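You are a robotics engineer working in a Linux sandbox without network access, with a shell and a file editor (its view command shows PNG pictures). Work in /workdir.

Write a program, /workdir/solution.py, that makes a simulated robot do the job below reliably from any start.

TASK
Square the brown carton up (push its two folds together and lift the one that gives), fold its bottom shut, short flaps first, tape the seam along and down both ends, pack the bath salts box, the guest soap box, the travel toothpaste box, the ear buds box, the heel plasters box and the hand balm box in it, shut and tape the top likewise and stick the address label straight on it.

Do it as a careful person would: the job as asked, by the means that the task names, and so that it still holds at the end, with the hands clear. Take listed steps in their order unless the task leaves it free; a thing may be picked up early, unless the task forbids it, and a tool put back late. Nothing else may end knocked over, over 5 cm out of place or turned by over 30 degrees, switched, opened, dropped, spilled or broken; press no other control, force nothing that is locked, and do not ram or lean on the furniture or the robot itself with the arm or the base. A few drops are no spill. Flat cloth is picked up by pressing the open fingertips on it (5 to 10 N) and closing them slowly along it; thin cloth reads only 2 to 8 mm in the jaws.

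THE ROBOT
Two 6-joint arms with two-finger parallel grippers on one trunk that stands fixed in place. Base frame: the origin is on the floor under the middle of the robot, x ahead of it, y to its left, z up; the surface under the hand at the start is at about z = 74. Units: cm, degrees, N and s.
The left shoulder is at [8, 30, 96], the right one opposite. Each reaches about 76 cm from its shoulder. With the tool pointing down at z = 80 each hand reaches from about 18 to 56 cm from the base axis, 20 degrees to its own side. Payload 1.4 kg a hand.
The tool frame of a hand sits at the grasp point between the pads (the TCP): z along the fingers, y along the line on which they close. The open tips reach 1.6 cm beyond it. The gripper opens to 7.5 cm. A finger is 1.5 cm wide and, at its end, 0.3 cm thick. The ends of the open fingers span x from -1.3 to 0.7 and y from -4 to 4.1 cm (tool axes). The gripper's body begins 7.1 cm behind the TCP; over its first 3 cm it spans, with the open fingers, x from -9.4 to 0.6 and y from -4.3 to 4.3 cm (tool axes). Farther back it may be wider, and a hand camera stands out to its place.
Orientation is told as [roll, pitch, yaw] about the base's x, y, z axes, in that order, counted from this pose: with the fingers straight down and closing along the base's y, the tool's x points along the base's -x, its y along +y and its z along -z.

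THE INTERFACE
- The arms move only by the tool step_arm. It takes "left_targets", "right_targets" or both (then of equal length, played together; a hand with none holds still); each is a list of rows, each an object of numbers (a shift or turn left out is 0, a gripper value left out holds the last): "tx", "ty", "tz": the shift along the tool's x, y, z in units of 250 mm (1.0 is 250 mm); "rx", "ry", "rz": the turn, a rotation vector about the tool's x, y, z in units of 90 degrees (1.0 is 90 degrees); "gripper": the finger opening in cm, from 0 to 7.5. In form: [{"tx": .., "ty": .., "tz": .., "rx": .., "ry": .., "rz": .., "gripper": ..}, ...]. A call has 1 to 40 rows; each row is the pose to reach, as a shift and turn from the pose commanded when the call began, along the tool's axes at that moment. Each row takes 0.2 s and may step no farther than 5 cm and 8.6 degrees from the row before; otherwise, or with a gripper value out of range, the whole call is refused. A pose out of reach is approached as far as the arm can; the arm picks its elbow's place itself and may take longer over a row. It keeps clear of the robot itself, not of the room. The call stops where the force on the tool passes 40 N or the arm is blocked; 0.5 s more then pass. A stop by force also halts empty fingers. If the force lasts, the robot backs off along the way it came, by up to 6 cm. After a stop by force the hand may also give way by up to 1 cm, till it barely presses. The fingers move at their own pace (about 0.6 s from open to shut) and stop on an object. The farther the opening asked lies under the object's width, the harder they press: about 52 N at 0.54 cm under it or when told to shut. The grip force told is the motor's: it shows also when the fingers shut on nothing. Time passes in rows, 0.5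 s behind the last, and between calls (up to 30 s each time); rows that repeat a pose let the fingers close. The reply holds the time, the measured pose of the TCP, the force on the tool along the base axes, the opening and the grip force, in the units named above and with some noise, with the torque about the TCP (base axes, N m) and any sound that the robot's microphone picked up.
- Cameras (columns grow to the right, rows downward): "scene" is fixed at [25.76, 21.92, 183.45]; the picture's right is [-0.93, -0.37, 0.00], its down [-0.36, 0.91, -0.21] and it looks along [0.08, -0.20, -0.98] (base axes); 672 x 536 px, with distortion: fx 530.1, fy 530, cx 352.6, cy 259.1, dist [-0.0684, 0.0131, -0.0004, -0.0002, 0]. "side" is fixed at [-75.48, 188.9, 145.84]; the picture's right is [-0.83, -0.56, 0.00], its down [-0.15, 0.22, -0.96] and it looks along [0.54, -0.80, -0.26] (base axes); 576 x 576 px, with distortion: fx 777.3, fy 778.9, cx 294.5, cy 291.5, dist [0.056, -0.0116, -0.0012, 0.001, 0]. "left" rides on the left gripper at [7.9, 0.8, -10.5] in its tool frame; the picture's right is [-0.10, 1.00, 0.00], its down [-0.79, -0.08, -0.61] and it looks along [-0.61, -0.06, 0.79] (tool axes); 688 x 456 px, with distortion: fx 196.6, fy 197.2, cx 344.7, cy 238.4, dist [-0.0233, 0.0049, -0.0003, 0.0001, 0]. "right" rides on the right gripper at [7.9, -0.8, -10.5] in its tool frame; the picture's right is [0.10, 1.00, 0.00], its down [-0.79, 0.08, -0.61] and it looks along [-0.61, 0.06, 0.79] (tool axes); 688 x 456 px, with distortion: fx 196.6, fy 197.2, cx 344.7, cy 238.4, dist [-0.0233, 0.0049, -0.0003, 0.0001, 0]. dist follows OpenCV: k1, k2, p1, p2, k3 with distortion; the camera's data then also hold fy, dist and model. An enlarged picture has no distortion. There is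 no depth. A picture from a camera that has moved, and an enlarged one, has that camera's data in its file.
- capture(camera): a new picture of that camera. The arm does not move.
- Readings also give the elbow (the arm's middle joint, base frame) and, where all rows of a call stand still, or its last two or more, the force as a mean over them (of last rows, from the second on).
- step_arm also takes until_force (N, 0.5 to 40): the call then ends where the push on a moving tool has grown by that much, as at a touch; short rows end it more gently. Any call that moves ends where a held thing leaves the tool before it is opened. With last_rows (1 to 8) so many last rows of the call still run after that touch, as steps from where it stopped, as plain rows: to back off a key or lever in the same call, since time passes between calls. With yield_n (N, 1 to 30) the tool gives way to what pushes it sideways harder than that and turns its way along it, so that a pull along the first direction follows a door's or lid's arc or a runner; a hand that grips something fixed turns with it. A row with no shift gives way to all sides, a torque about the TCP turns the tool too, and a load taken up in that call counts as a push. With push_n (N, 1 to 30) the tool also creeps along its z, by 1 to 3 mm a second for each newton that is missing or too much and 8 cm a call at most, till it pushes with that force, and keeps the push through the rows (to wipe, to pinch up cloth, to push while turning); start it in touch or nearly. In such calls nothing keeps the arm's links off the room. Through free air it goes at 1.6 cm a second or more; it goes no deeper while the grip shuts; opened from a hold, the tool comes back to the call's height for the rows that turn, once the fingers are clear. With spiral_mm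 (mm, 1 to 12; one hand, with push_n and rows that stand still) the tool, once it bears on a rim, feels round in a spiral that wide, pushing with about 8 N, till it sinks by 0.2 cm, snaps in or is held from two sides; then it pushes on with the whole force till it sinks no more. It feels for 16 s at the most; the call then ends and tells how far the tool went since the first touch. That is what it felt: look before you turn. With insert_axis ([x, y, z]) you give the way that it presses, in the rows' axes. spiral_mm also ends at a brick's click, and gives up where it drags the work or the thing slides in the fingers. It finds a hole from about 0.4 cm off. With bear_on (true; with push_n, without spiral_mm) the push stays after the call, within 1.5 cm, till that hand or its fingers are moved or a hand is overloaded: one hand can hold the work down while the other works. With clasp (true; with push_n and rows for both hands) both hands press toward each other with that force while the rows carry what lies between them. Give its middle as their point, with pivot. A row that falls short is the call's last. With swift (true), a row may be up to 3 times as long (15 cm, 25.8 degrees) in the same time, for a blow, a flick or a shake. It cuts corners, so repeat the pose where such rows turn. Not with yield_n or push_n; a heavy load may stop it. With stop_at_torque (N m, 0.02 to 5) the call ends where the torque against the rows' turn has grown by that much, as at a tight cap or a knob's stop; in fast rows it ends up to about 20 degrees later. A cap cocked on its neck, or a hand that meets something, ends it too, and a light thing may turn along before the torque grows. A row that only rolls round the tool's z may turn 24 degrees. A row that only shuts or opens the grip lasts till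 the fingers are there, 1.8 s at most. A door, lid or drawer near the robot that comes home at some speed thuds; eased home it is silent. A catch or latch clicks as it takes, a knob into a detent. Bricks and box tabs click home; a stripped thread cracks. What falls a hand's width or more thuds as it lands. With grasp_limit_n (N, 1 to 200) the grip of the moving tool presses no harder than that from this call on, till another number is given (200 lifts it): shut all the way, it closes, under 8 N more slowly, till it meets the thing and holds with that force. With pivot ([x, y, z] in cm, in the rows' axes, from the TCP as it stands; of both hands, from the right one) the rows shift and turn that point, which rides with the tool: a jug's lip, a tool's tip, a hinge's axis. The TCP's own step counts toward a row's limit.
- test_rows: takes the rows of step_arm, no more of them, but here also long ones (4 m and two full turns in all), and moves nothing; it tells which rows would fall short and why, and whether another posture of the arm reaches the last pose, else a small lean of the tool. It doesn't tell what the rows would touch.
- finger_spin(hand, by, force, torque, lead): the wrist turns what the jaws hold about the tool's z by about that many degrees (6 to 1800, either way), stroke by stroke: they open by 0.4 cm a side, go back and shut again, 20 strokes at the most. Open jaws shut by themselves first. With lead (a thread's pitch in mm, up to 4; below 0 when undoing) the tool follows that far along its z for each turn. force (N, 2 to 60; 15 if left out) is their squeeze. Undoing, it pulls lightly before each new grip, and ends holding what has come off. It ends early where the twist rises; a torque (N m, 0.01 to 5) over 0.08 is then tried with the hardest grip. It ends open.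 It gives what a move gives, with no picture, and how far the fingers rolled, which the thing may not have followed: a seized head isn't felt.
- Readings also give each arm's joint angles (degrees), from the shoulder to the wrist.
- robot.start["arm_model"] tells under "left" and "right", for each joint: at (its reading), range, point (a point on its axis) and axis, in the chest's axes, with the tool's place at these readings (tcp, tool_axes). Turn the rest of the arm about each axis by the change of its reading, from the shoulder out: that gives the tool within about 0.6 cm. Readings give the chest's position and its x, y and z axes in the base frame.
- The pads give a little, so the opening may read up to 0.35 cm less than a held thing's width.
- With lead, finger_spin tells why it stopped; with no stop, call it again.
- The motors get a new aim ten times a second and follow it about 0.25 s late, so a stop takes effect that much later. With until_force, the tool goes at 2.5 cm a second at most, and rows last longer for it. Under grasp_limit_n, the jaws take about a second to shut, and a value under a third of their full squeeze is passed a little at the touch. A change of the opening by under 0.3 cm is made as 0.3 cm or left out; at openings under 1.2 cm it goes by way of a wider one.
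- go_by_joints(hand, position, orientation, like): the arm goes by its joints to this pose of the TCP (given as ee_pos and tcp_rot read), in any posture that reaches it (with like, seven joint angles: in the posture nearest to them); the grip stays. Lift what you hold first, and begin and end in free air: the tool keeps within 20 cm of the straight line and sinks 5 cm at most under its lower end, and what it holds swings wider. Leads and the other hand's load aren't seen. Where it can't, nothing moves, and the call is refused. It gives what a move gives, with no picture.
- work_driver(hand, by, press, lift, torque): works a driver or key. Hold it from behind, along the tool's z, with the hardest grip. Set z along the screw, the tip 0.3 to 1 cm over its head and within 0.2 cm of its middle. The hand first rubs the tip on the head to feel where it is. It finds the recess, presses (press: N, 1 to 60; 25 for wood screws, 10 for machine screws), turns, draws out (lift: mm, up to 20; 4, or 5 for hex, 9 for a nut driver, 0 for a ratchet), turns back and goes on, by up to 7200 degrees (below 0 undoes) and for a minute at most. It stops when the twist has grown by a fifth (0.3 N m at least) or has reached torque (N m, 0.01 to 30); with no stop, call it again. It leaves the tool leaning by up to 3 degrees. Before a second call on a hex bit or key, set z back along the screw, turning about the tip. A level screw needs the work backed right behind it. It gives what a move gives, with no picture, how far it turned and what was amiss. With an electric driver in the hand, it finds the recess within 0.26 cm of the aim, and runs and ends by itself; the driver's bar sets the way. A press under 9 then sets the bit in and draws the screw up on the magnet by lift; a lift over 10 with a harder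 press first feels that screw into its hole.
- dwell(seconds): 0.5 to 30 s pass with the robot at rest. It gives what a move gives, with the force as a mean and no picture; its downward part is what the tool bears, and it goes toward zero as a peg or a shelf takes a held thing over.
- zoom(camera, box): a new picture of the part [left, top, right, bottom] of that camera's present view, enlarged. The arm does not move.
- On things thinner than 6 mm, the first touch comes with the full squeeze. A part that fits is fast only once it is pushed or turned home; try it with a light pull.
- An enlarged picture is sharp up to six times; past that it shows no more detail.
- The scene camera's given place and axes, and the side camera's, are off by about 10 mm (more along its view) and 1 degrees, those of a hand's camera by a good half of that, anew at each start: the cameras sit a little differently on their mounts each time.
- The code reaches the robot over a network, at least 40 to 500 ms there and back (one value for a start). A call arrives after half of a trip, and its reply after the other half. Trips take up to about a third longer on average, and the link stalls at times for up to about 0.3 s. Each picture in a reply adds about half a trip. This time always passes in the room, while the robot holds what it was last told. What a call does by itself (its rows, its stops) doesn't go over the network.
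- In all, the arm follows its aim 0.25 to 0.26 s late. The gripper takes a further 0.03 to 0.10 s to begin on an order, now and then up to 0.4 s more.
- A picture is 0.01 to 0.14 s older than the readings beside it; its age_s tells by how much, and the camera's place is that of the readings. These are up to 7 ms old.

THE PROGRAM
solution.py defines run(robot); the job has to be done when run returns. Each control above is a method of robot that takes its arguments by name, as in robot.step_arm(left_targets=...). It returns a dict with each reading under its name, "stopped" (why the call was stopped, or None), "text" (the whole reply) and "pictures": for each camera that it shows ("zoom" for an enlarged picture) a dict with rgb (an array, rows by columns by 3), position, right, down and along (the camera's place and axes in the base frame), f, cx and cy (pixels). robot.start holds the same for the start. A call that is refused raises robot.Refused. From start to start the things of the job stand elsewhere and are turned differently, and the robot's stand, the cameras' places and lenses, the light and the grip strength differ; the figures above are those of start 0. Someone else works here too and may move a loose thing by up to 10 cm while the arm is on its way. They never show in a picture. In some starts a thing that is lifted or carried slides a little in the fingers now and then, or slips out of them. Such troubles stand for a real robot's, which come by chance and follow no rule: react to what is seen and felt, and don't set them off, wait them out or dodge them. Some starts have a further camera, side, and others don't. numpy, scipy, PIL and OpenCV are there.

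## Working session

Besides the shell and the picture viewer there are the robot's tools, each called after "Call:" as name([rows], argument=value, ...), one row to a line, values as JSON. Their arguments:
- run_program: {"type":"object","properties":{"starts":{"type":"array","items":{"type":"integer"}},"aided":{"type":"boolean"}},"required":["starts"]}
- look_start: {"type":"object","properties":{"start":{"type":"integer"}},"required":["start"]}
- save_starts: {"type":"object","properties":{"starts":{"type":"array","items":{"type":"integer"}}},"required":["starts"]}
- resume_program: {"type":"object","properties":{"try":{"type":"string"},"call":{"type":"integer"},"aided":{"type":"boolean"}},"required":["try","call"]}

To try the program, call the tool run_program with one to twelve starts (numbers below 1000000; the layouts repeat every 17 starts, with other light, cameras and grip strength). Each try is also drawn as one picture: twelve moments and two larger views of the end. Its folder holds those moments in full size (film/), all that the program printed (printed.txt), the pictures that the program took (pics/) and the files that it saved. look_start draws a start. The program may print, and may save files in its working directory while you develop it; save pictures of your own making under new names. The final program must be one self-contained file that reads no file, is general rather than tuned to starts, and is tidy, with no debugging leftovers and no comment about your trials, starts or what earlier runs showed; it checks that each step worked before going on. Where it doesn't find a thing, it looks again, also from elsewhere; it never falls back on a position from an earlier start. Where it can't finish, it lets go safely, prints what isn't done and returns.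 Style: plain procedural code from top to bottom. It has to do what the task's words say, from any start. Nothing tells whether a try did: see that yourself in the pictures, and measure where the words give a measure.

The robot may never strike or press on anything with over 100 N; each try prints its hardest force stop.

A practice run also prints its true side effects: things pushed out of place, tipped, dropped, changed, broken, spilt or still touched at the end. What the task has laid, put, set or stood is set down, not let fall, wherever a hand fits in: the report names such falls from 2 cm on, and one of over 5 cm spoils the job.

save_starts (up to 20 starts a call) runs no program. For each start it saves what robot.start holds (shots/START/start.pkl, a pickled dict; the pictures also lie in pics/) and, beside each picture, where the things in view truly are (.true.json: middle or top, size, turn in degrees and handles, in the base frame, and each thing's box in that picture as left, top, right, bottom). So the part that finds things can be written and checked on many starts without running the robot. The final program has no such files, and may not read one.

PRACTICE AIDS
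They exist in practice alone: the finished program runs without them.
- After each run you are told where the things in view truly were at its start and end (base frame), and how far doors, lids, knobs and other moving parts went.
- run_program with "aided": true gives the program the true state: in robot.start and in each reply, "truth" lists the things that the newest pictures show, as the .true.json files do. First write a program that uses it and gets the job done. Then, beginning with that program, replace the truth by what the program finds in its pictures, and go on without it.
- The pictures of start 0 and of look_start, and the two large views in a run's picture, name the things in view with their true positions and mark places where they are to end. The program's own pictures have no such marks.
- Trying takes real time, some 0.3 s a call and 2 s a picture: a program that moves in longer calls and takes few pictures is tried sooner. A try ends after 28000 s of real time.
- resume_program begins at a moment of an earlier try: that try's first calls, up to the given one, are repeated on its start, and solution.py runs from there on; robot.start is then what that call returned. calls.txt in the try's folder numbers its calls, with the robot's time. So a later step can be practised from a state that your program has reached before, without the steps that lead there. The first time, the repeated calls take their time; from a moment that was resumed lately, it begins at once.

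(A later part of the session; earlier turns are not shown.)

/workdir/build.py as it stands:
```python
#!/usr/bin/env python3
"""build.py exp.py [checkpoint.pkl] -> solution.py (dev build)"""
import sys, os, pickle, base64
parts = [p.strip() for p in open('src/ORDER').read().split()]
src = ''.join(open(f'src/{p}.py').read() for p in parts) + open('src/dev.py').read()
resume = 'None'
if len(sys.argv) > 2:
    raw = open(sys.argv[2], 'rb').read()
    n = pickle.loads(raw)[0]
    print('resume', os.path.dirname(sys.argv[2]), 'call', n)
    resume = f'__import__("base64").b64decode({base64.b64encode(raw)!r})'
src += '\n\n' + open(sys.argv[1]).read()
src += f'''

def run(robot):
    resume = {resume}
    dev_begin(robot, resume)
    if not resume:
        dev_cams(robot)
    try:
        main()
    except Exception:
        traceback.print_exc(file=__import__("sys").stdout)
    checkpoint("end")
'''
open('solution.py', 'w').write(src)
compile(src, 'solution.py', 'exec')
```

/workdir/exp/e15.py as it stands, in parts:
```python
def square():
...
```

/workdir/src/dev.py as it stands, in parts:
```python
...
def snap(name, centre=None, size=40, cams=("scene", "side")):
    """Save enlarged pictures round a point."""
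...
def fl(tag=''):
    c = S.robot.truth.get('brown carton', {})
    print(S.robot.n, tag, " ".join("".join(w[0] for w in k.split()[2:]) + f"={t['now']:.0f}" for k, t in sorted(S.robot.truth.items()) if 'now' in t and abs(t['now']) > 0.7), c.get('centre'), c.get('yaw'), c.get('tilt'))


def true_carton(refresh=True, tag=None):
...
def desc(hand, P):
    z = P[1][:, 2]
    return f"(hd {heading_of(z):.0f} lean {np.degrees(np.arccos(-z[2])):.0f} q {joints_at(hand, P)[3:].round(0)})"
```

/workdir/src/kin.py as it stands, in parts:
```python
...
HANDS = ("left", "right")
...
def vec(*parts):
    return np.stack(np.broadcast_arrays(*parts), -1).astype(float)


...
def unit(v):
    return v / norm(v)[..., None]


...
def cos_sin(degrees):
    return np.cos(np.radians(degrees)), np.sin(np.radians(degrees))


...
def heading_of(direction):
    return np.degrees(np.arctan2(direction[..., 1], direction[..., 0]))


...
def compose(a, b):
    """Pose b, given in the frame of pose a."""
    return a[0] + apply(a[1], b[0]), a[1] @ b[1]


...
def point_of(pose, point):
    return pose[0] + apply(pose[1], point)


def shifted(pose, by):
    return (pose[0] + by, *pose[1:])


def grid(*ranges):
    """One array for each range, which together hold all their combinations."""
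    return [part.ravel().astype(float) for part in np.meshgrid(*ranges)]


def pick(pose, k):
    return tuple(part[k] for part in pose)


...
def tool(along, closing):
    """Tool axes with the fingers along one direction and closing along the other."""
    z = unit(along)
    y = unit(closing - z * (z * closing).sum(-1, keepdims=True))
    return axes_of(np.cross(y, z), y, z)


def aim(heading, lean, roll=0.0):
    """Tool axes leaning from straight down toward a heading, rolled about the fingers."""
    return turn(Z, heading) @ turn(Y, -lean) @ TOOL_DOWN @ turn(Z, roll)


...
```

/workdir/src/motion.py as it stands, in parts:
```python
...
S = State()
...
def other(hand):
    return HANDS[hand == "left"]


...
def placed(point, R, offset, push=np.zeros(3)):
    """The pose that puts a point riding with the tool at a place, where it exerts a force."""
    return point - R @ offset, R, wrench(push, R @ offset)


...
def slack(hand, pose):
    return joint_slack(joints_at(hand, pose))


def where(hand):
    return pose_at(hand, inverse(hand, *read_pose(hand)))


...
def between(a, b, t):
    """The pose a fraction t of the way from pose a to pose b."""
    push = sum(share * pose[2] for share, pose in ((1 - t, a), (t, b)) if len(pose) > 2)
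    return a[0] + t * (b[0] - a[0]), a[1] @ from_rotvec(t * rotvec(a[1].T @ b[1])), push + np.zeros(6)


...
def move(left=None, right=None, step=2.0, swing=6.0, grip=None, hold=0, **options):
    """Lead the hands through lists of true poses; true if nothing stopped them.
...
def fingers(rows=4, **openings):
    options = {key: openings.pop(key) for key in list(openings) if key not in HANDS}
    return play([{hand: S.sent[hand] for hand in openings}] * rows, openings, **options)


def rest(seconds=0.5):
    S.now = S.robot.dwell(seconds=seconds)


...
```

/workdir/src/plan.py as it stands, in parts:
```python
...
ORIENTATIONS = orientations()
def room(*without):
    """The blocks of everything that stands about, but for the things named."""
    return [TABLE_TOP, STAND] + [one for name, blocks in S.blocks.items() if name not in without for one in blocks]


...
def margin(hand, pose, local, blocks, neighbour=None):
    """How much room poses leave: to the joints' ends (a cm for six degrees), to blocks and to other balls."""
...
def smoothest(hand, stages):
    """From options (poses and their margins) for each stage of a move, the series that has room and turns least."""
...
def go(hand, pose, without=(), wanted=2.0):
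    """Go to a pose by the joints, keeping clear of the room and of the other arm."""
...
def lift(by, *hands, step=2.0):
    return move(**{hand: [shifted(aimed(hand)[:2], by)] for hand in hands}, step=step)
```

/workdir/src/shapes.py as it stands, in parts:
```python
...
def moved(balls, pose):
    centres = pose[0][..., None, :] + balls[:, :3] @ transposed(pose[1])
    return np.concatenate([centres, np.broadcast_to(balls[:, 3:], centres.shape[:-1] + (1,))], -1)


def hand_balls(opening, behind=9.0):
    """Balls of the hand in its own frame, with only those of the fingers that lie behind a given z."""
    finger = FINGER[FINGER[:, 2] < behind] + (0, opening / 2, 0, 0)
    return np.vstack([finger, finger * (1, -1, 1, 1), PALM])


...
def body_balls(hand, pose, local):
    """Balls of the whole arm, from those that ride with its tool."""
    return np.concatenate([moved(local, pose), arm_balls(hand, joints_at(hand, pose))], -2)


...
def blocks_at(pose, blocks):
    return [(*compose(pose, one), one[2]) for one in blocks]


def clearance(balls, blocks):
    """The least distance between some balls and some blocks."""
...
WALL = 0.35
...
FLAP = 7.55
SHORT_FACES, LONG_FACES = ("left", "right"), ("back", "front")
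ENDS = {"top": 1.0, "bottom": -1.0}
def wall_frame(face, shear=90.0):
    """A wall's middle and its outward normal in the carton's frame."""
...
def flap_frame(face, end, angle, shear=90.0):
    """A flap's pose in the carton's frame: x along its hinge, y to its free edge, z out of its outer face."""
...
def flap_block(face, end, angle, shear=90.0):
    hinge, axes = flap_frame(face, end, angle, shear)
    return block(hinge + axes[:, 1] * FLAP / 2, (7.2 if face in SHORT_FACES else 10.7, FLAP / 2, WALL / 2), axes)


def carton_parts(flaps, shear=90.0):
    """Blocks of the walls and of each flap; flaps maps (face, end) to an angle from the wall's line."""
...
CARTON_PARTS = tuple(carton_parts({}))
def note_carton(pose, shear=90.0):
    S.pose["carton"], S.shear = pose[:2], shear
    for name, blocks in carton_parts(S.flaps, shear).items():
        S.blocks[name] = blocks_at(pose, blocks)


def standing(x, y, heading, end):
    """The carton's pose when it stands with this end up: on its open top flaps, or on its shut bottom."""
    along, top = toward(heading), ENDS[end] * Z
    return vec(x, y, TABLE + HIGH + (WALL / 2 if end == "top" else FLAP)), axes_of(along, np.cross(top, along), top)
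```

```bash
cd /workdir && cat > src/fold.py <<'E'


# ---------------------------------------------------------------- folding flaps

TIP_BALL = vec(-0.2, 0, 1.1)
FORK, REACH = 4.0, 5.3
OVER_FLAP = 4.0 * Z
BREAK_ANGLES = (0, 15, 30, 45, 60, 75, 90)


def with_tip(pose, push, tip=TIP_BALL):
    """The same pose, pushing with the fingertips."""
    return placed(point_of(pose, tip), pose[1], tip, push)


def facing(face):
    pair = SHORT_FACES if face in SHORT_FACES else LONG_FACES
    return pair[face == pair[0]]


def outward(face):
    return S.pose["carton"][1] @ wall_frame(face, S.shear)[1]


def seam_direction():
    """The way that the tape runs: along the carton, from the robot's right to its left."""
    along = S.pose["carton"][1][:, 0]
    return along * np.sign(along[1])


def faces_for_hands(pair):
    """The face of a pair that lies on each hand's side."""
    left = max(pair, key=lambda face: outward(face)[1])
    return {"left": left, "right": facing(left)}


def note_flaps(pair, end, angle):
    S.flaps.update({(face, end): angle for face in pair})
    note_carton(S.pose["carton"], S.shear)


def flap_spot(face, end, angle, reach=REACH):
    """Where the middle of the fingertips lies when they touch a flap's outer face, and that face's normal."""
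    pose = compose(S.pose["carton"], flap_frame(face, end, angle, S.shear))
    return point_of(pose, vec(0, reach, 0.6 + WALL / 2)), pose[1][:, 2]


def flap_blocks(face, end, angle):
    return blocks_at(S.pose["carton"], [flap_block(face, end, angle, S.shear)])


def touches(hand, spot, normal, touched, blocks, rival, R=ORIENTATIONS, opening=0.0):
    """All poses with the fingertips at a spot on some blocks' face, and their margins."""
    R = R[R[:, :, 2] @ normal < -0.25]
    poses = spot - R @ TIP_BALL, R
    margins = np.minimum(margin(hand, poses, hand_balls(opening, 1.0), blocks, rival),
                         3 * clearance(moved(hand_balls(opening, -1.0), poses), touched))
    return poses, np.minimum(margins, slack(hand, shifted(poses, 3 * Z)) / 6 + 0.5)


def ghost(spot, out):
    """Balls about where a hand will be that reaches for a spot from outside and above."""
    return np.array([(*(spot + d * unit(out + 1.5 * Z)), d / 3) for d in (1, 4, 8, 12)])


def push_flap(hand, face, end, path, tip, holding):
    """Fold a flap as hard as it takes, while the other hand backs the light carton."""
    helper, out = other(hand), outward(face)
    push, held = 3.0, where(helper)[0]
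    for pose, angle in zip(path[1:], BREAK_ANGLES[1:]):
        normal = flap_spot(face, end, angle)[1]
        for _ in range(3):
            move(**{hand: [with_tip(pose, -push * normal, tip)], helper: [with_tip(holding, push * (normal @ out) * out)]}, step=1.0)
            slid = (where(helper)[0] - held) @ out
            lag = (point_of(where(hand), tip) - point_of(pose, tip) - slid * out) @ normal
            fl(f"{angle} push {push:.1f} lag {lag:.1f} slid {slid:.1f}")
            push = np.clip(push + 1.5 * lag, 2.0, 16.0)
            if lag < 0.8:
                break


def fork_tip(flip):
    return vec(-0.2, flip * (FORK / 2 + 0.15), 1.3)


def fork_options(hand, face, end, angle, flip, rival):
    """Poses in which the open fingers straddle a flap at this angle and the outer one bears on it, and their margins."""
    slant, lean = grid(range(-60, 61, 6), range(-40, 1, 8) if angle else [0])
    c, s = cos_sin(slant)
    R = S.pose["carton"][1] @ flap_frame(face, end, lean)[1] @ tool(vec(s, -c, 0), flip * Z)
    spot, normal = flap_spot(face, end, angle)
    poses = spot - 0.3 * normal - R @ fork_tip(flip), R
    margins = margin(hand, poses, hand_balls(FORK), room((face, end)), rival)
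    return poses, margins if angle else np.minimum(margins, slack(hand, shifted(poses, OVER_FLAP)) / 6 + 0.5)


def plan_short_breaks(end):
    """For each hand the pinch of its short flap and the poses that fold it, and the least margin."""
    faces = faces_for_hands(SHORT_FACES)
    rival = ghost(flap_spot(faces["right"], end, 0)[0], np.zeros(3))
    pinch, paths, margins = {}, {}, {}
    for hand in ("left", "right", "left"):
        plans = [smoothest(hand, [fork_options(hand, faces[hand], end, angle, flip, rival) for angle in BREAK_ANGLES])
                 for flip in (1, -1)]
        paths[hand], margins[hand] = max(plans, key=lambda plan: plan[1])
        pinch[hand] = shifted(paths[hand][0], (FORK / 2 - 0.15 - WALL / 2) * outward(faces[hand]))
        rival = body_balls(hand, pinch[hand], hand_balls(0))
    return pinch, paths, min(margins.values())


def break_short_flaps(end):
    """Fold the short flaps for the first time, each while the other is pinched, which keeps the carton square."""
    faces = faces_for_hands(SHORT_FACES)
    note_carton(S.pose["carton"])
    pinch, paths, least = plan_short_breaks(end)
    print("break short", least.round(1), *[desc(h, paths[h][k]) for h in HANDS for k in (0, -1)])
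    for hand in HANDS:
        go(hand, shifted(pinch[hand], OVER_FLAP))
    fingers(left=5, right=5)
    move([pinch["left"]], [pinch["right"]], step=1.0)
    for hand in HANDS:
        fingers(5, **{hand: 0 for hand in HANDS})
        fingers(**{hand: FORK})
        move(**{hand: paths[hand][:1]}, step=1.0)
        tip = fork_tip(np.sign(pinch[hand][1][:, 1] @ outward(faces[hand])))
        push_flap(hand, faces[hand], end, paths[hand], tip, pinch[other(hand)])
        move(**{hand: paths[hand][:1:-1] + [pinch[hand]] * (hand == "left"), other(hand): [pinch[other(hand)]]}, step=1.5)
    fingers(left=FORK)
    lift(OVER_FLAP, *HANDS)
    note_flaps(SHORT_FACES, end, 30.0)


OVERBEND = (5, 30, 60, 90, 120, 148)


def plan_overbend(end):
    """For each hand the poses that press its short flap deep into the carton, and the least margin."""
    faces = faces_for_hands(SHORT_FACES)
    blocks = room(*[(face, end) for face in SHORT_FACES])
    rivals = [ghost(flap_spot(faces["right"], end, angle)[0], outward(faces["right"])) for angle in OVERBEND]
    paths, margins = {}, {}
    for hand in ("left", "right", "left"):
        face = faces[hand]
        paths[hand], margins[hand] = smoothest(hand, [
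            touches(hand, *flap_spot(face, end, angle, 5.0), flap_blocks(face, end, angle), blocks, rival)
            for angle, rival in zip(OVERBEND, rivals)])
        rivals = [body_balls(hand, pose, hand_balls(0, 1.0)) for pose in paths[hand]]
    return paths, min(margins.values())


def overbend_short_flaps(end):
    """Press both short flaps in so far and so long that they spring back to about level."""
    faces = faces_for_hands(SHORT_FACES)
    paths, least = plan_overbend(end)
    print("overbend", least.round(1), *[desc(h, paths[h][k]) for h in HANDS for k in (0, -1)])
    fingers(left=0, right=0)
    for hand in HANDS:
        go(hand, shifted(paths[hand][0], 3 * Z))
    move(**{hand: [with_tip(pose, -min(3, angle / 30) * flap_spot(faces[hand], end, angle)[1])
                   for pose, angle in zip(paths[hand], OVERBEND)] for hand in HANDS}, step=1.0)
    rest(20); fl("held")
    move(**{hand: paths[hand][:1:-1] + [shifted(paths[hand][2], 3 * Z)] for hand in HANDS}, step=1.5)
    note_flaps(SHORT_FACES, end, 90.0)


LONG_OPENING = {"left": 0.0, "right": 6.5}


def long_touches(hand, spot, normal, touched, blocks, rival):
    """The right hand touches a long side with both fingers, side by side, so that the carton cannot swivel."""
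    lean, flip = grid(range(-10, 80, 6), (0, 180))
    R = ORIENTATIONS if hand == "left" else aim(heading_of(seam_direction()) - 90, lean, flip)
    return touches(hand, spot, normal, touched, blocks, rival, R, LONG_OPENING[hand])


def plan_long_break(hand, end):
    """Poses for one hand to fold its long flap, one for the other to back the carton, and the least margin."""
    face, helper = faces_for_hands(LONG_FACES)[hand], other(hand)
    stop, out = flap_spot(facing(face), end, 0, -0.8)
    blocks = room((face, end), *[(short, end) for short in SHORT_FACES])
    path, least = smoothest(hand, [long_touches(hand, *flap_spot(face, end, angle), flap_blocks(face, end, angle), blocks,
                                                ghost(stop, 3 * out)) for angle in BREAK_ANGLES])
    rival = np.vstack([body_balls(hand, pose, hand_balls(LONG_OPENING[hand], 1.0)) for pose in (path[0], path[-1])])
    near = ["walls", (facing(face), end)] + [(short, end) for short in SHORT_FACES]
    poses, margins = long_touches(helper, stop, out, room(), room(*near), rival)
    k = np.argmax(np.minimum(margins, 2.0) - poses[1][:, :, 2] @ out)
    return path, pick(poses, k), min(least, margins[k])


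def break_long_flap(hand, end):
    """Fold a long flap down and hold it till its crease gives; it springs back about half way."""
    face, helper = faces_for_hands(LONG_FACES)[hand], other(hand)
    path, backing, least = plan_long_break(hand, end)
    print("break", face, least.round(1), desc(hand, path[0]), desc(hand, path[-1]), desc(helper, backing))
    out = outward(face)
    fingers(**LONG_OPENING)
    go(helper, shifted(backing, 2.5 * (Z - out)))
    go(hand, shifted(path[0], 2.5 * (Z + out)))
    move(**{hand: [shifted(path[0], 1.5 * out)], helper: [shifted(backing, -1.5 * out)]})
    move(**{hand: path[:1], helper: [backing]}, step=0.8)
    push_flap(hand, face, end, path, TIP_BALL, backing)
    move(**{hand: [with_tip(path[-1], -10 * Z)], helper: [shifted(backing, 2.5 * (Z - out))]}); fl("down"); snap("b" + face, S.pose["carton"][0] + 3 * Z, 50)
    rest(15)
    move(**{hand: path[:1:-1] + [shifted(path[1], 3 * Z)]}, step=1.5)
    note_flaps([face], end, 45.0)


def pinches(depth, alongs=(0.0,)):
    """Ways to pinch a flap, in its own frame: anywhere along it, slanted within its plane and either way round."""
    along, slant, flip = grid(alongs, range(-60, 61, 6), (1, -1))
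    c, s = cos_sin(slant)
    return vec(along, FLAP - depth, 0), tool(vec(s, -c, 0), vec(0, 0, flip))


def carry_by_short_flaps(end, target):
    """Pinch both short flaps, set the carton down at a pose and pull it square."""
    faces = faces_for_hands(SHORT_FACES)
    start, grips, paths = S.pose["carton"], pinches(1.3), {}
    flaps = lambda hand, t: compose(between(start, target, t), flap_frame(faces[hand], end, 0, S.shear + t * (91 - S.shear)))
    for hand in HANDS:
        own = [one for name, blocks in carton_parts(S.flaps).items() if name != (faces[hand], end) for one in blocks]
        first = compose(flaps(hand, 0), grips)
        margins = np.minimum.reduce([margin(hand, first, hand_balls(5), room((faces[hand], end))), slack(hand, shifted(first, OVER_FLAP)) / 6,
                             margin(hand, compose(flaps(hand, 1), grips), hand_balls(3), room(*CARTON_PARTS) + blocks_at(target, own))])
        k = np.argmax(np.minimum(margins, 2.5) - abs(grips[1][:, 0, 2]))
        paths[hand] = [shifted(compose(flaps(hand, t), pick(grips, k)), 0.5 * Z * (0 < t < 1)) for t in np.linspace(0, 1, 7)]
    for hand in HANDS:
        go(hand, shifted(paths[hand][0], OVER_FLAP))
    fingers(left=5, right=5)
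    move(**{hand: paths[hand][:1] for hand in HANDS}, step=1.0)
    fingers(5, left=0, right=0)
    move(**paths, step=1.0, hold=2)
    fingers(left=4, right=4)
    lift(OVER_FLAP, *HANDS)
    note_carton(target)
E
cat > tmp/t.py <<'E'
exec(open('/workdir/tools/common.py').read())
import time
S.load={};S.blocks={};S.pose={};S.flaps={};S.carried={}
for end in ENDS:
  for x,y,hd in ((44,0,-65),(44,0,-55),(38,0,-55),(50,0,-55),(44,8,-55),(44,-8,-55),(40,-5,-55),(44,0,-45),(44,0,-35)):
    S.flaps={} if end=='bottom' else {(f,'bottom'):90 for f in SHORT_FACES+LONG_FACES}
    note_carton(standing(x,y,hd,end)); t=time.time()
    m=[plan_short_breaks(end)[-1],plan_overbend(end)[-1]]; note_flaps(SHORT_FACES,end,90)
    m.append(plan_long_break('left',end)[-1]); note_flaps([faces_for_hands(LONG_FACES)['left']],end,45); m.append(plan_long_break('right',end)[-1])
    print(end,x,y,hd,np.round(m,1),round(time.time()-t,1))
E
python3 tmp/t.py
cat > exp/e30.py <<'E'
def main():
    for h in HANDS:
        break_long_flap(h,'bottom'); true_carton(tag='broken')
E
python3 build.py exp/e30.py runs/039_start5/ck_foldedleft.pkl
```

```text
top 44 0 -65 [2.1 0.6 1.8 2. ] 1.9
top 44 0 -55 [ 2.8 -0.1  2.1  2.1] 1.7
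top 38 0 -55 [ 2.1 -0.4 -1.1  1.8] 1.9
top 50 0 -55 [ 2.3 -0.1  1.6  2.1] 1.6
top 44 8 -55 [ 2.8 -0.4  2.1  2.1] 1.8
top 44 -8 -55 [ 2.1 -0.1  2.   2.1] 1.8
top 40 -5 -55 [ 2.1 -0.1  0.6  2. ] 2.0
top 44 0 -45 [2.8 0.6 2.2 2.1] 1.9
top 44 0 -35 [2.7 0.6 1.9 2.1] 1.7
bottom 44 0 -65 [2.3 0.6 1.8 2.1] 1.5
bottom 44 0 -55 [ 1.8 -0.4  1.8  2.1] 1.6
bottom 38 0 -55 [ 1.6 -0.4  0.8  2.1] 1.7
bottom 50 0 -55 [ 1.8 -0.1  2.   2.1] 1.4
bottom 44 8 -55 [ 1.8 -0.6  1.6  2.1] 1.6
bottom 44 -8 -55 [-0.3 -0.1  1.8  2.1] 1.7
bottom 40 -5 -55 [ 0.7 -0.4  0.8  2.1] 1.7
bottom 44 0 -45 [0.5 0.6 2.  2.1] 1.6
bottom 44 0 -35 [0.1 0.6 2.2 2.1] 1.6
resume runs/039_start5 call 114
```

Call:
resume_program(try="runs/039_start5", call=114, aided=true)

```text
start 5: the program ran to its end; ended at 197 s after 3 calls; force stops 0; side effects: none; picture: runs/040_start5/film.png
truly, at the start (base frame, cm): brown carton middle [50.3, 3.5, 74.2], turned -90.0 degrees; bath salts box middle [52.3, 31.6, 76.0], turned -140.0 degrees; brown carton inside top [45.8, 3.5, 81.8], turned -90.0 degrees; guest soap box middle [43.6, 20.6, 75.5], turned 149.0 degrees; travel toothpaste box middle [70.2, 3.2, 75.4], turned -93.0 degrees; ear buds box middle [60.4, -30.4, 75.9], turned 28.0 degrees; heel plasters box middle [54.5, 46.1, 75.2], turned -149.0 degrees; hand balm box middle [46.7, -31.2, 76.0], turned -75.0 degrees; address label middle [69.8, 25.5, 81.5], turned -74.0 degrees; brown carton back bottom flap middle [41.3, -11.5, 75.1], turned to 0.0 degrees (shut 90.0, open 0.0); brown carton right bottom flap middle [41.7, -15.0, 74.4], turned to -0.0 degrees (shut 90.0, open 0.0); brown carton back wall middle [50.2, -11.5, 75.1], turned to 178.0 degrees (shut 90.0, open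 0.0); brown carton front bottom flap middle [41.4, 3.5, 74.2], turned to 0.0 degrees (shut 90.0, open 0.0); brown carton left bottom flap middle [41.8, 7.0, 74.8], turned to 0.0 degrees (shut 90.0, open 0.0); brown carton left wall middle [50.3, 7.0, 74.8], turned to 2.0 degrees (shut 90.0, open 0.0); brown carton back top flap middle [59.1, -11.5, 75.1], turned to 0.0 degrees (shut 90.0, open 0.0)
truly, at the end (base frame, cm): brown carton middle [37.6, -6.0, 86.6], turned -56.0 degrees; bath salts box middle [52.3, 31.6, 76.0], turned -140.0 degrees; brown carton inside top [44.0, -1.7, 91.1], turned -56.0 degrees; guest soap box middle [43.6, 21.0, 75.5], turned 151.0 degrees; travel toothpaste box middle [70.2, 3.2, 75.4], turned -93.0 degrees; ear buds box middle [60.4, -30.4, 75.9], turned 28.0 degrees; heel plasters box middle [54.5, 46.1, 75.2], turned -149.0 degrees; hand balm box middle [46.7, -31.2, 76.0], turned -75.0 degrees; address label middle [69.8, 25.5, 81.5], turned -74.0 degrees; brown carton front bottom flap middle [37.6, -6.0, 95.5], turned to 0.0 degrees (shut 90.0, open 0.0); brown carton left bottom flap middle [39.9, 4.1, 91.0], turned to 94.2 degrees (shut 90.0, open 0.0); brown carton left wall middle [38.0, 7.3, 86.6], turned to 87.6 degrees (shut 90.0, open 0.0); brown carton back bottom flap middle [50.7, 2.0, 95.5], turned to 1.1 degrees (shut 90.0, open 0.0); brown carton back wall middle [50.7, 2.0, 86.6], turned to 92.4 degrees (shut 90.0, open 0.0); brown carton right bottom flap middle [48.4, -8.0, 91.3], turned to 89.9 degrees (shut 90.0, open 0.0); brown carton front top flap middle [37.6, -6.0, 77.8], turned to -0.0 degrees (shut 90.0, open 0.0)
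truly, parts that move: brown carton back bottom flap turns from 90 (shut) to 0 (open) degrees: 0 at the start, 0 to 1.3 on the way, 1.1 at the end; brown carton right bottom flap turns from 90 (shut) to 0 (open) degrees: -0 at the start, -0.6 to 148.1 on the way, 89.9 at the end; brown carton back wall turns from 90 (shut) to 0 (open) degrees: 178 at the start, 84 to 178 on the way, 92.4 at the end; brown carton front bottom flap turns from 90 (shut) to 0 (open) degrees: 0 at the start, 0 to 0 on the way, 0 at the end; brown carton left bottom flap turns from 90 (shut) to 0 (open) degrees: 0 at the start, -1.6 to 154.9 on the way, 94.2 at the end; brown carton left wall turns from 90 (shut) to 0 (open) degrees: 2 at the start, 2 to 96 on the way, 87.6 at the end; brown carton back top flap turns from 90 (shut) to 0 (open) degrees: 0 at the start, 0 to 0 on the way, 0 at the end; brown carton right wall turns from 90 (shut) to 0 (open) degrees: 96 at the start, 87.6 to 96 on the way, 87.6 at the end
break back 1.7 (hd -97 lean 60 q [66. 60. 79.]) (hd -97 lean 60 q [38. 58. 68.]) (hd 34 lean 74 q [-51.   4.   2.])
Traceback (most recent call last):
  File "solution.py", line 1020, in run
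    main()
    ~~~~^^
  File "solution.py", line 1011, in main
    break_long_flap(h,'bottom'); true_carton(tag='broken')
    ~~~~~~~~~~~~~~~^^^^^^^^^^^^
  File "solution.py", line 808, in break_long_flap
    go(hand, shifted(path[0], 2.5 * (Z + out)))
    ~~^^^^^^^^^^^^^^^^^^^^^^^^^^^^^^^^^^^^^^^^^
  File "solution.py", line 584, in go
    raise Trouble("a place is out of reach")
<run_path>.Trouble: a place is out of reach
== checkpoint end at call 117 t=196.6
```

```bash
cd /workdir && python3 - <<'E'
s=open('src/fold.py').read()
s=s.replace('''    margins = np.minimum(margin(hand, poses, hand_balls(opening, 1.0), blocks, rival),
                         3 * clearance(moved(hand_balls(opening, -1.0), poses), touched))
    return poses, np.minimum(margins, slack(hand, shifted(poses, 3 * Z)) / 6 + 0.5)
''','''    return poses, np.minimum(margin(hand, poses, hand_balls(opening, 1.0), blocks, rival),
                             3 * clearance(moved(hand_balls(opening, -1.0), poses), touched))
''')
s=s.replace('''        paths[hand], margins[hand] = smoothest(hand, [
            touches(hand, *flap_spot(face, end, angle, 5.0), flap_blocks(face, end, angle), blocks, rival)
            for angle, rival in zip(OVERBEND, rivals)])''','''        paths[hand], margins[hand] = smoothest(hand, [
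            touches(hand, *flap_spot(face, end, angle, 5.0 + 2 * (angle < 0)), flap_blocks(face, end, max(angle, 30)), blocks, rival)
            for angle, rival in zip(OVERBEND, rivals)])''')
s=s.replace("OVERBEND = (5, 30,","OVERBEND = (-5, 30,")
s=s.replace("        go(hand, shifted(paths[hand][0], 3 * Z))\n    move(**{hand: [with_tip(pose, -min(3, angle / 30)","        go(hand, paths[hand][0])\n    move(**{hand: [with_tip(pose, -min(3, angle / 30)")
s=s.replace("paths[hand][:1:-1] + [shifted(paths[hand][2], 3 * Z)] for","paths[hand][:0:-1] for")
a=s.index('def plan_long_break');b=s.index('def pinches')
s=s[:a]+'''def plan_long_break(hand, end):
    """Poses for one hand to come near and fold its long flap, for the other to back the carton, and the least margin."""
    face, helper = faces_for_hands(LONG_FACES)[hand], other(hand)
    stop, out = flap_spot(facing(face), end, 0, -0.8)
    short = [(face, end) for face in SHORT_FACES]
    path, least = smoothest(hand, [long_touches(hand, *flap_spot(face, end, angle), flap_blocks(face, end, max(angle, 0)),
                                                room((face, end), *short), ghost(stop, 3 * out)) for angle in (-35, *BREAK_ANGLES)])
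    rival = np.vstack([body_balls(hand, pose, hand_balls(LONG_OPENING[hand], 1.0)) for pose in (path[0], path[-1])])
    blocks = room("walls", (facing(face), end), *short)
    backing, also = smoothest(helper, [long_touches(helper, stop + d * out, out, room(), blocks, rival) for d in (3, 0)])
    return path, backing, min(least, also)


def break_long_flap(hand, end):
    """Fold a long flap down and hold it till its crease gives; it springs back about half way."""
    face, helper = faces_for_hands(LONG_FACES)[hand], other(hand)
    path, backing, least = plan_long_break(hand, end)
    print("break", face, least.round(1), desc(hand, path[0]), desc(hand, path[-1]), desc(helper, backing[1]))
    fingers(**LONG_OPENING)
    go(helper, backing[0])
    go(hand, path[0])
    move(**{hand: path[1:2], helper: backing[1:]}, step=0.8)
    push_flap(hand, face, end, path[1:], TIP_BALL, backing[1])
    move(**{hand: [with_tip(path[-1], -10 * Z)], helper: backing[:1]}); fl("down"); snap("b" + face, S.pose["carton"][0] + 3 * Z, 50)
    rest(15)
    move(**{hand: path[:0:-1]}, step=1.5)
    note_flaps([face], end, 45.0)


'''+s[b:]
open('src/fold.py','w').write(s)
E
python3 tmp/t.py; python3 build.py exp/e30.py runs/039_start5/ck_foldedleft.pkl
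```

```text
top 44 0 -65 [ 2.1  0.1  0.8 -0.5] 1.7
top 44 0 -55 [ 2.8 -0.4  1.6  1.5] 1.8
top 38 0 -55 [ 2.1 -0.4 -2.4 -1.5] 1.9
top 50 0 -55 [ 2.3 -0.1  1.9  2.1] 1.6
top 44 8 -55 [ 2.8 -0.4  0.8  1.8] 1.7
top 44 -8 -55 [ 2.1 -0.1  1.2  1.4] 1.8
top 40 -5 -55 [ 2.1 -0.4 -0.3 -1.5] 1.7
top 44 0 -45 [2.8 0.2 2.1 2.5] 1.8
top 44 0 -35 [2.7 0.6 2.3 2.2] 1.9
bottom 44 0 -65 [2.3 0.1 1.3 1.9] 1.7
bottom 44 0 -55 [ 1.8 -0.4  1.6  2. ] 1.6
bottom 38 0 -55 [ 1.6 -0.4  0.8  2. ] 1.8
bottom 50 0 -55 [ 1.8 -0.1  1.9  2.1] 1.4
bottom 44 8 -55 [ 1.8 -0.6  0.8  2. ] 1.5
bottom 44 -8 -55 [-0.3 -0.1  1.8  2.2] 1.6
bottom 40 -5 -55 [ 0.7 -0.4  0.8  2.2] 1.6
bottom 44 0 -45 [0.5 0.2 2.  2. ] 1.6
bottom 44 0 -35 [ 0.1 -0.1  2.5  2.2] 1.6
resume runs/039_start5 call 114
```

Call:
resume_program(try="runs/039_start5", call=114, aided=true)

```text
start 5: the program ran to its end; ended at 263 s after 36 calls; force stops 0; side effects: parcel back is still touched; picture: runs/041_start5/film.png
truly, at the start (base frame, cm): brown carton middle [50.3, 3.5, 74.2], turned -90.0 degrees; bath salts box middle [52.3, 31.6, 76.0], turned -140.0 degrees; brown carton inside top [45.8, 3.5, 81.8], turned -90.0 degrees; guest soap box middle [43.6, 20.6, 75.5], turned 149.0 degrees; travel toothpaste box middle [70.2, 3.2, 75.4], turned -93.0 degrees; ear buds box middle [60.4, -30.4, 75.9], turned 28.0 degrees; heel plasters box middle [54.5, 46.1, 75.2], turned -149.0 degrees; hand balm box middle [46.7, -31.2, 76.0], turned -75.0 degrees; address label middle [69.8, 25.5, 81.5], turned -74.0 degrees; brown carton back bottom flap middle [41.3, -11.5, 75.1], turned to 0.0 degrees (shut 90.0, open 0.0); brown carton right bottom flap middle [41.7, -15.0, 74.4], turned to -0.0 degrees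 (shut 90.0, open 0.0); brown carton back wall middle [50.2, -11.5, 75.1], turned to 178.0 degrees (shut 90.0, open 0.0); brown carton front bottom flap middle [41.4, 3.5, 74.2], turned to 0.0 degrees (shut 90.0, open 0.0); brown carton left bottom flap middle [41.8, 7.0, 74.8], turned to 0.0 degrees (shut 90.0, open 0.0); brown carton left wall middle [50.3, 7.0, 74.8], turned to 2.0 degrees (shut 90.0, open 0.0); brown carton back top flap middle [59.1, -11.5, 75.1], turned to 0.0 degrees (shut 90.0, open 0.0)
truly, at the end (base frame, cm): brown carton middle [38.4, -5.1, 86.6], turned -57.0 degrees; bath salts box middle [52.3, 31.6, 76.0], turned -140.0 degrees; brown carton inside top [44.8, -0.9, 91.1], turned -57.0 degrees; guest soap box middle [43.6, 21.0, 75.5], turned 151.0 degrees; travel toothpaste box middle [70.2, 3.2, 75.4], turned -93.0 degrees; ear buds box middle [60.4, -30.4, 75.9], turned 28.0 degrees; heel plasters box middle [54.5, 46.1, 75.2], turned -149.0 degrees; hand balm box middle [46.7, -31.2, 76.0], turned -75.0 degrees; address label middle [69.8, 25.5, 81.5], turned -74.0 degrees; brown carton back wall middle [51.6, 2.8, 86.6], turned to 92.3 degrees (shut 90.0, open 0.0); brown carton back bottom flap middle [51.1, 2.5, 95.5], turned to 8.2 degrees (shut 90.0, open 0.0); brown carton front bottom flap middle [38.5, -5.0, 95.5], turned to 1.5 degrees (shut 90.0, open 0.0); brown carton left bottom flap middle [40.8, 5.0, 91.1], turned to 94.0 degrees (shut 90.0, open 0.0); brown carton right bottom flap middle [49.1, -7.2, 91.3], turned to 89.7 degrees (shut 90.0, open 0.0); brown carton back top flap middle [51.5, 2.8, 77.8], turned to 0.8 degrees (shut 90.0, open 0.0); brown carton left wall middle [38.9, 8.2, 86.6], turned to 87.7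 degrees (shut 90.0, open 0.0)
truly, parts that move: brown carton back bottom flap turns from 90 (shut) to 0 (open) degrees: 0 at the start, 0 to 21.1 on the way, 8.2 at the end; brown carton right bottom flap turns from 90 (shut) to 0 (open) degrees: -0 at the start, -0 to 89.9 on the way, 89.7 at the end; brown carton back wall turns from 90 (shut) to 0 (open) degrees: 178 at the start, 92.3 to 178 on the way, 92.3 at the end; brown carton front bottom flap turns from 90 (shut) to 0 (open) degrees: 0 at the start, 0 to 3.1 on the way, 1.5 at the end; brown carton left bottom flap turns from 90 (shut) to 0 (open) degrees: 0 at the start, 0 to 94.2 on the way, 94 at the end; brown carton left wall turns from 90 (shut) to 0 (open) degrees: 2 at the start, 2 to 87.7 on the way, 87.7 at the end; brown carton back top flap turns from 90 (shut) to 0 (open) degrees: 0 at the start, -2.1 to 5.2 on the way, 0.8 at the end; brown carton right wall turns from 90 (shut) to 0 (open) degrees: 87.6 at the start, 87.6 to 87.6 on the way, 87.6 at the end
break back 1.8 (hd -99 lean 72 q [77. 74. 88.]) (hd -97 lean 60 q [38. 58. 68.]) (hd 34 lean 56 q [-11.   3.   3.])
119 15 push 3.0 lag 0.1 slid 0.2 bbf=7 bw=92 ftf=1 lbf=94 lw=88 rbf=90 [37.4, -6.0, 86.6] -57.0 90
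120 30 push 3.1 lag 1.0 slid 0.1 bbf=9 bw=93 ftf=1 lbf=94 lw=87 rbf=90 [37.4, -6.1, 86.6] -57.0 90
121 30 push 4.6 lag 0.7 slid 0.0 bbf=11 bw=93 ftf=2 lbf=94 lw=88 rbf=90 [37.3, -6.1, 86.6] -57.0 90
122 45 push 5.6 lag 1.4 slid 0.0 bbf=14 bw=93 ftf=2 lbf=94 lw=87 rbf=90 [37.3, -6.1, 86.6] -57.0 90
123 45 push 7.7 lag 0.7 slid 0.0 bbf=20 bw=93 ftf=2 lbf=94 lw=87 rbf=90 [37.3, -6.1, 86.6] -57.0 90
124 60 push 8.8 lag 0.6 slid -0.3 bbf=21 bw=93 ftf=4 lbf=94 lw=87 rbf=90 [37.1, -6.3, 86.6] -57.0 90
125 75 push 9.7 lag -0.7 slid -1.3 bbf=12 btf=-2 bw=93 ftf=3 lbf=94 rbf=90 [36.1, -6.8, 86.6] -57.0 90
126 90 push 8.7 lag -2.1 slid -1.7 bbf=15 btf=-2 bw=93 ftf=3 lbf=94 rbf=90 [35.8, -6.9, 86.6] -56.0 90
127 down bbf=15 btf=-2 bw=93 fbf=2 ftf=2 lbf=94 rbf=90 [34.0, -7.8, 86.6] -55.0 90
133 C broken O=[41.5 -3.7 86.6] hd=-57 e3=[ 0. -0. -1.] th=87 err=0.1 bb=8 fb=1 lb=94 rb=90
break front 2.0 (hd 33 lean 50 q [16.  5.  5.]) (hd 33 lean 50 q [4. 3. 4.]) (hd -84 lean 84 q [-43.  69.   5.])
138 15 push 3.0 lag -0.5 slid 0.5 bbf=8 btf=-1 bw=93 fbf=3 lbf=94 lw=87 rbf=90 [34.3, -7.7, 89.8] -57.0 103
139 30 push 2.2 lag 0.6 slid -0.4 bbf=9 bw=93 fbf=3 lbf=94 lw=87 rbf=90 [35.1, -7.3, 89.9] -57.0 103
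140 45 push 3.1 lag 0.7 slid -0.8 bbf=8 btf=5 bw=93 fbf=2 lbf=94 lw=87 rbf=90 [35.7, -7.2, 89.3] -56.0 101
141 60 push 4.1 lag -0.3 slid -1.4 bbf=8 btf=3 bw=93 fbf=2 lbf=94 lw=87 rbf=90 [36.4, -6.7, 87.1] -56.0 92
142 75 push 3.7 lag -0.8 slid -2.1 bbf=8 btf=2 bw=93 fbf=2 lbf=94 lw=87 rbf=90 [37.2, -6.3, 86.6] -56.0 90
143 90 push 2.5 lag -0.9 slid -3.1 bbf=8 btf=2 bw=93 fbf=2 lbf=94 lw=87 rbf=90 [38.0, -5.7, 86.6] -55.0 90
144 down bbf=8 btf=5 bw=93 fbf=2 lbf=94 lw=87 rbf=90 [38.5, -5.3, 86.5] -56.0 90
150 C broken O=[45.  -1.1 86.6] hd=-57 e3=[ 0.  0. -1.] th=88 err=0.0 bb=8 bt=1 fb=2 lb=94 rb=90
== checkpoint end at call 150 t=262.8
```

```bash
cd /workdir && python3 - <<'E'
s=open('src/fold.py').read()
s=s.replace("FORK, REACH = 4.0, 5.3\nOVER_FLAP = 4.0 * Z\nBREAK_ANGLES = (0, 15, 30, 45, 60, 75, 90)\n",
"FORK, SPREAD = 3.5, 6.5\nBREAK_ANGLES = (0, 15, 30, 45, 60, 75, 90)\nBREAK_REACH = (6.0, 6.0, 6.2, 6.3, 6.0, 5.6, 5.3)\nINTO_PINCH, OVER_FLAP = -1.2 * Z, 3.0 * Z\n")
s=s.replace('''def flap_spot(face, end, angle, reach=REACH):''','''def flap_spot(face, end, angle, reach=None):''')
s=s.replace('''    return point_of(pose, vec(0, reach, 0.6''','''    reach = np.interp(angle, BREAK_ANGLES, BREAK_REACH) if reach is None else reach
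    return point_of(pose, vec(0, reach, 0.6''')
a=s.index('def push_flap');b=s.index('def fork_tip')
s=s[:a]+'''def push_flap(hand, face, end, path, tip, holding):
    """Fold a flap as hard as it takes, while the other hand backs the light carton."""
    helper, out = other(hand), outward(face)
    push, held = 4.0 if face in SHORT_FACES else 6.0, where(helper)[0]
    for pose, angle in zip(path[1:], BREAK_ANGLES[1:]):
        normal = flap_spot(face, end, angle)[1]
        for _ in range(4):
            move(**{hand: [with_tip(pose, -push * normal, tip)], helper: [with_tip(holding, push * (normal @ out) * out)]}, step=1.0)
            slid = (where(helper)[0] - held) @ out
            lag = (point_of(where(hand), tip) - point_of(pose, tip) - slid * out) @ normal + 0.08 * push
            fl(f"{angle} push {push:.1f} lag {lag:.1f} slid {slid:.1f}")
            push = np.clip(push + 1.8 * (lag - 0.4), 2.0, 18.0)
            if lag < 1.0:
                break


'''+s[b:]
s=s.replace("    margins = margin(hand, poses, hand_balls(FORK), room((face, end)), rival)\n","    margins = margin(hand, poses, hand_balls(FORK), room(*folded_with(face, end)), rival)\n")
s=s.replace('''def flap_blocks(''','''def folded_with(face, end):
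    """A flap and those that it comes to lie on."""
    return [(face, end)] + [(short, end) for short in SHORT_FACES if face in LONG_FACES]


def flap_blocks(''')
a=s.index('def plan_short_breaks');b=s.index('def break_short_flaps')
s=s[:a]+'''def plan_fork(hand, face, end, rival):
    """The pinch of a flap, the poses that fold it with the outer finger, and their least margin."""
    plans = [smoothest(hand, [fork_options(hand, face, end, angle, flip, rival) for angle in BREAK_ANGLES]) for flip in (1, -1)]
    path, least = max(plans, key=lambda plan: plan[1])
    return shifted(path[0], (FORK / 2 - 0.15 - WALL / 2) * outward(face) + INTO_PINCH), path, least


def fork_flap(hand, face, end, path, holding):
    """Let go of a pinched flap and fold it."""
    fingers(**{hand: FORK})
    move(**{hand: path[:1]}, step=1.0)
    push_flap(hand, face, end, path, fork_tip(np.sign(path[0][1][:, 1] @ outward(face))), holding)


def plan_short_breaks(end):
    """For each hand the pinch of its short flap and the poses that fold it, and the least margin."""
    faces = faces_for_hands(SHORT_FACES)
    rival = ghost(flap_spot(faces["right"], end, 0)[0], np.zeros(3))
    pinch, paths, margins = {}, {}, {}
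    for hand in ("left", "right", "left"):
        pinch[hand], paths[hand], margins[hand] = plan_fork(hand, faces[hand], end, rival)
        rival = body_balls(hand, pinch[hand], hand_balls(0))
    return pinch, paths, min(margins.values())


'''+s[b:]
s=s.replace("        go(hand, shifted(pinch[hand], OVER_FLAP))\n","        go(hand, shifted(pinch[hand], OVER_FLAP - INTO_PINCH))\n")
s=s.replace('''        fingers(**{hand: FORK})
        move(**{hand: paths[hand][:1]}, step=1.0)
        tip = fork_tip(np.sign(pinch[hand][1][:, 1] @ outward(faces[hand])))
        push_flap(hand, faces[hand], end, paths[hand], tip, pinch[other(hand)])
''','''        fork_flap(hand, faces[hand], end, paths[hand], pinch[other(hand)])
''')
s=s.replace("    fingers(left=FORK)\n    lift(OVER_FLAP, *HANDS)\n","    fingers(left=FORK)\n    lift(OVER_FLAP - INTO_PINCH, *HANDS)\n")
a=s.index('LONG_OPENING =');b=s.index('def pinches')
s=s[:a]+'''def side_touches(spot, normal, touched, blocks, rival):
    """The right hand touches a long side with both fingers, side by side, so that the carton cannot swivel."""
    R = aim(heading_of(seam_direction()) - 90, np.arange(30, 80, 5), np.zeros(10))
    return touches("right", spot, normal, touched, blocks, rival, R, SPREAD)


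def plan_long_breaks(end):
    """The left hand's pinch and poses for the far flap, the right one's for the near flap and wall, and the least margin."""
    faces = faces_for_hands(LONG_FACES)
    far, near = faces["left"], faces["right"]
    stop, out = flap_spot(near, end, 0, -0.8)
    pinch, far_path, least = plan_fork("left", far, end, ghost(stop, 3 * out))
    rival = body_balls("left", pinch, hand_balls(0))
    blocks = room(*folded_with(near, end))
    near_path, also = smoothest("right", [side_touches(*flap_spot(near, end, angle), flap_blocks(near, end, max(angle, 0)), blocks, rival)
                                          for angle in (-30, *BREAK_ANGLES)])
    blocks = room("walls", *folded_with(near, end))
    backing, third = smoothest("right", [side_touches(stop + d * out, out, room(), blocks, rival) for d in (2.5, 0)])
    return pinch, far_path, near_path, backing, min(least, also, third)


def break_long_flaps(end):
    """Fold each long flap down and hold it till its crease gives; they spring back about half way."""
    faces = faces_for_hands(LONG_FACES)
    pinch, far_path, near_path, backing, least = plan_long_breaks(end)
    print("break long", least.round(1), desc("left", pinch), desc("left", far_path[-1]), desc("right", near_path[1]), desc("right", near_path[-1]), desc("right", backing[1]))
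    fingers(left=5, right=SPREAD)
    go("left", shifted(pinch, OVER_FLAP - INTO_PINCH))
    go("right", near_path[0])
    move([pinch], step=1.0)
    fingers(5, left=0)
    move(right=near_path[1:2], step=0.8)
    push_flap("right", faces["right"], end, near_path[1:], TIP_BALL, pinch)
    move([pinch], [with_tip(near_path[-1], -10 * Z)]); fl("down"); snap("bn", S.pose["carton"][0] + 3 * Z, 50)
    rest(15)
    move(right=near_path[::-1] + backing[:1], step=1.5); fl("back")
    move(right=backing[1:], step=0.8)
    fork_flap("left", faces["left"], end, far_path, backing[1])
    move([with_tip(far_path[-1], -10 * Z)], backing[:1]); fl("down"); snap("bf", S.pose["carton"][0] + 3 * Z, 50)
    rest(15)
    move(far_path[:1:-1] + [shifted(far_path[2], 5 * Z)], step=1.5)
    note_flaps(LONG_FACES, end, 45.0)


'''+s[b:]
s=s.replace("go(hand, shifted(paths[hand][0], OVER_FLAP))","go(hand, shifted(paths[hand][0], OVER_FLAP - INTO_PINCH))").replace("    lift(OVER_FLAP, *HANDS)\n    note_carton(target)","    lift(OVER_FLAP - INTO_PINCH, *HANDS)\n    note_carton(target)").replace("shifted(first, OVER_FLAP)","shifted(first, OVER_FLAP - INTO_PINCH)")
open('src/fold.py','w').write(s)
t=open('tmp/t.py').read()
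t=t.replace(t[t.index("    m.append(plan_long"):t.index("    print(end")],"    m.append(plan_long_breaks(end)[-1])\n")
open('tmp/t.py','w').write(t)
E
python3 tmp/t.py; cat > exp/e30.py <<'E'
def main():
    break_long_flaps('bottom'); true_carton(tag='broken')
E
python3 build.py exp/e30.py runs/039_start5/ck_foldedleft.pkl
```

```text
top 44 0 -65 [2.1 0.1 0.4] 1.4
top 44 0 -55 [ 2.8 -0.4  2.2] 1.3
top 38 0 -55 [ 2.1 -0.4 -2.8] 1.4
top 50 0 -55 [ 2.5 -0.1  2.5] 1.3
top 44 8 -55 [ 2.8 -0.4  2.2] 1.3
top 44 -8 -55 [ 1.9 -0.1  1.6] 1.4
top 40 -5 -55 [ 2.1 -0.4 -1.7] 1.4
top 44 0 -45 [2.8 0.2 2.5] 1.3
top 44 0 -35 [2.8 0.6 2.5] 1.4
bottom 44 0 -65 [2.5 0.1 1.4] 1.3
bottom 44 0 -55 [ 1.8 -0.4  1.9] 1.3
bottom 38 0 -55 [ 1.7 -0.4  0.8] 1.4
bottom 50 0 -55 [ 1.8 -0.1  2.5] 1.1
bottom 44 8 -55 [ 1.8 -0.6  2.2] 1.3
bottom 44 -8 -55 [-0.  -0.1  1.7] 1.3
bottom 40 -5 -55 [ 0.9 -0.4  0.8] 1.4
bottom 44 0 -45 [0.7 0.2 2. ] 1.4
bottom 44 0 -35 [ 0.3 -0.1  2.5] 1.3
resume runs/039_start5 call 114
```

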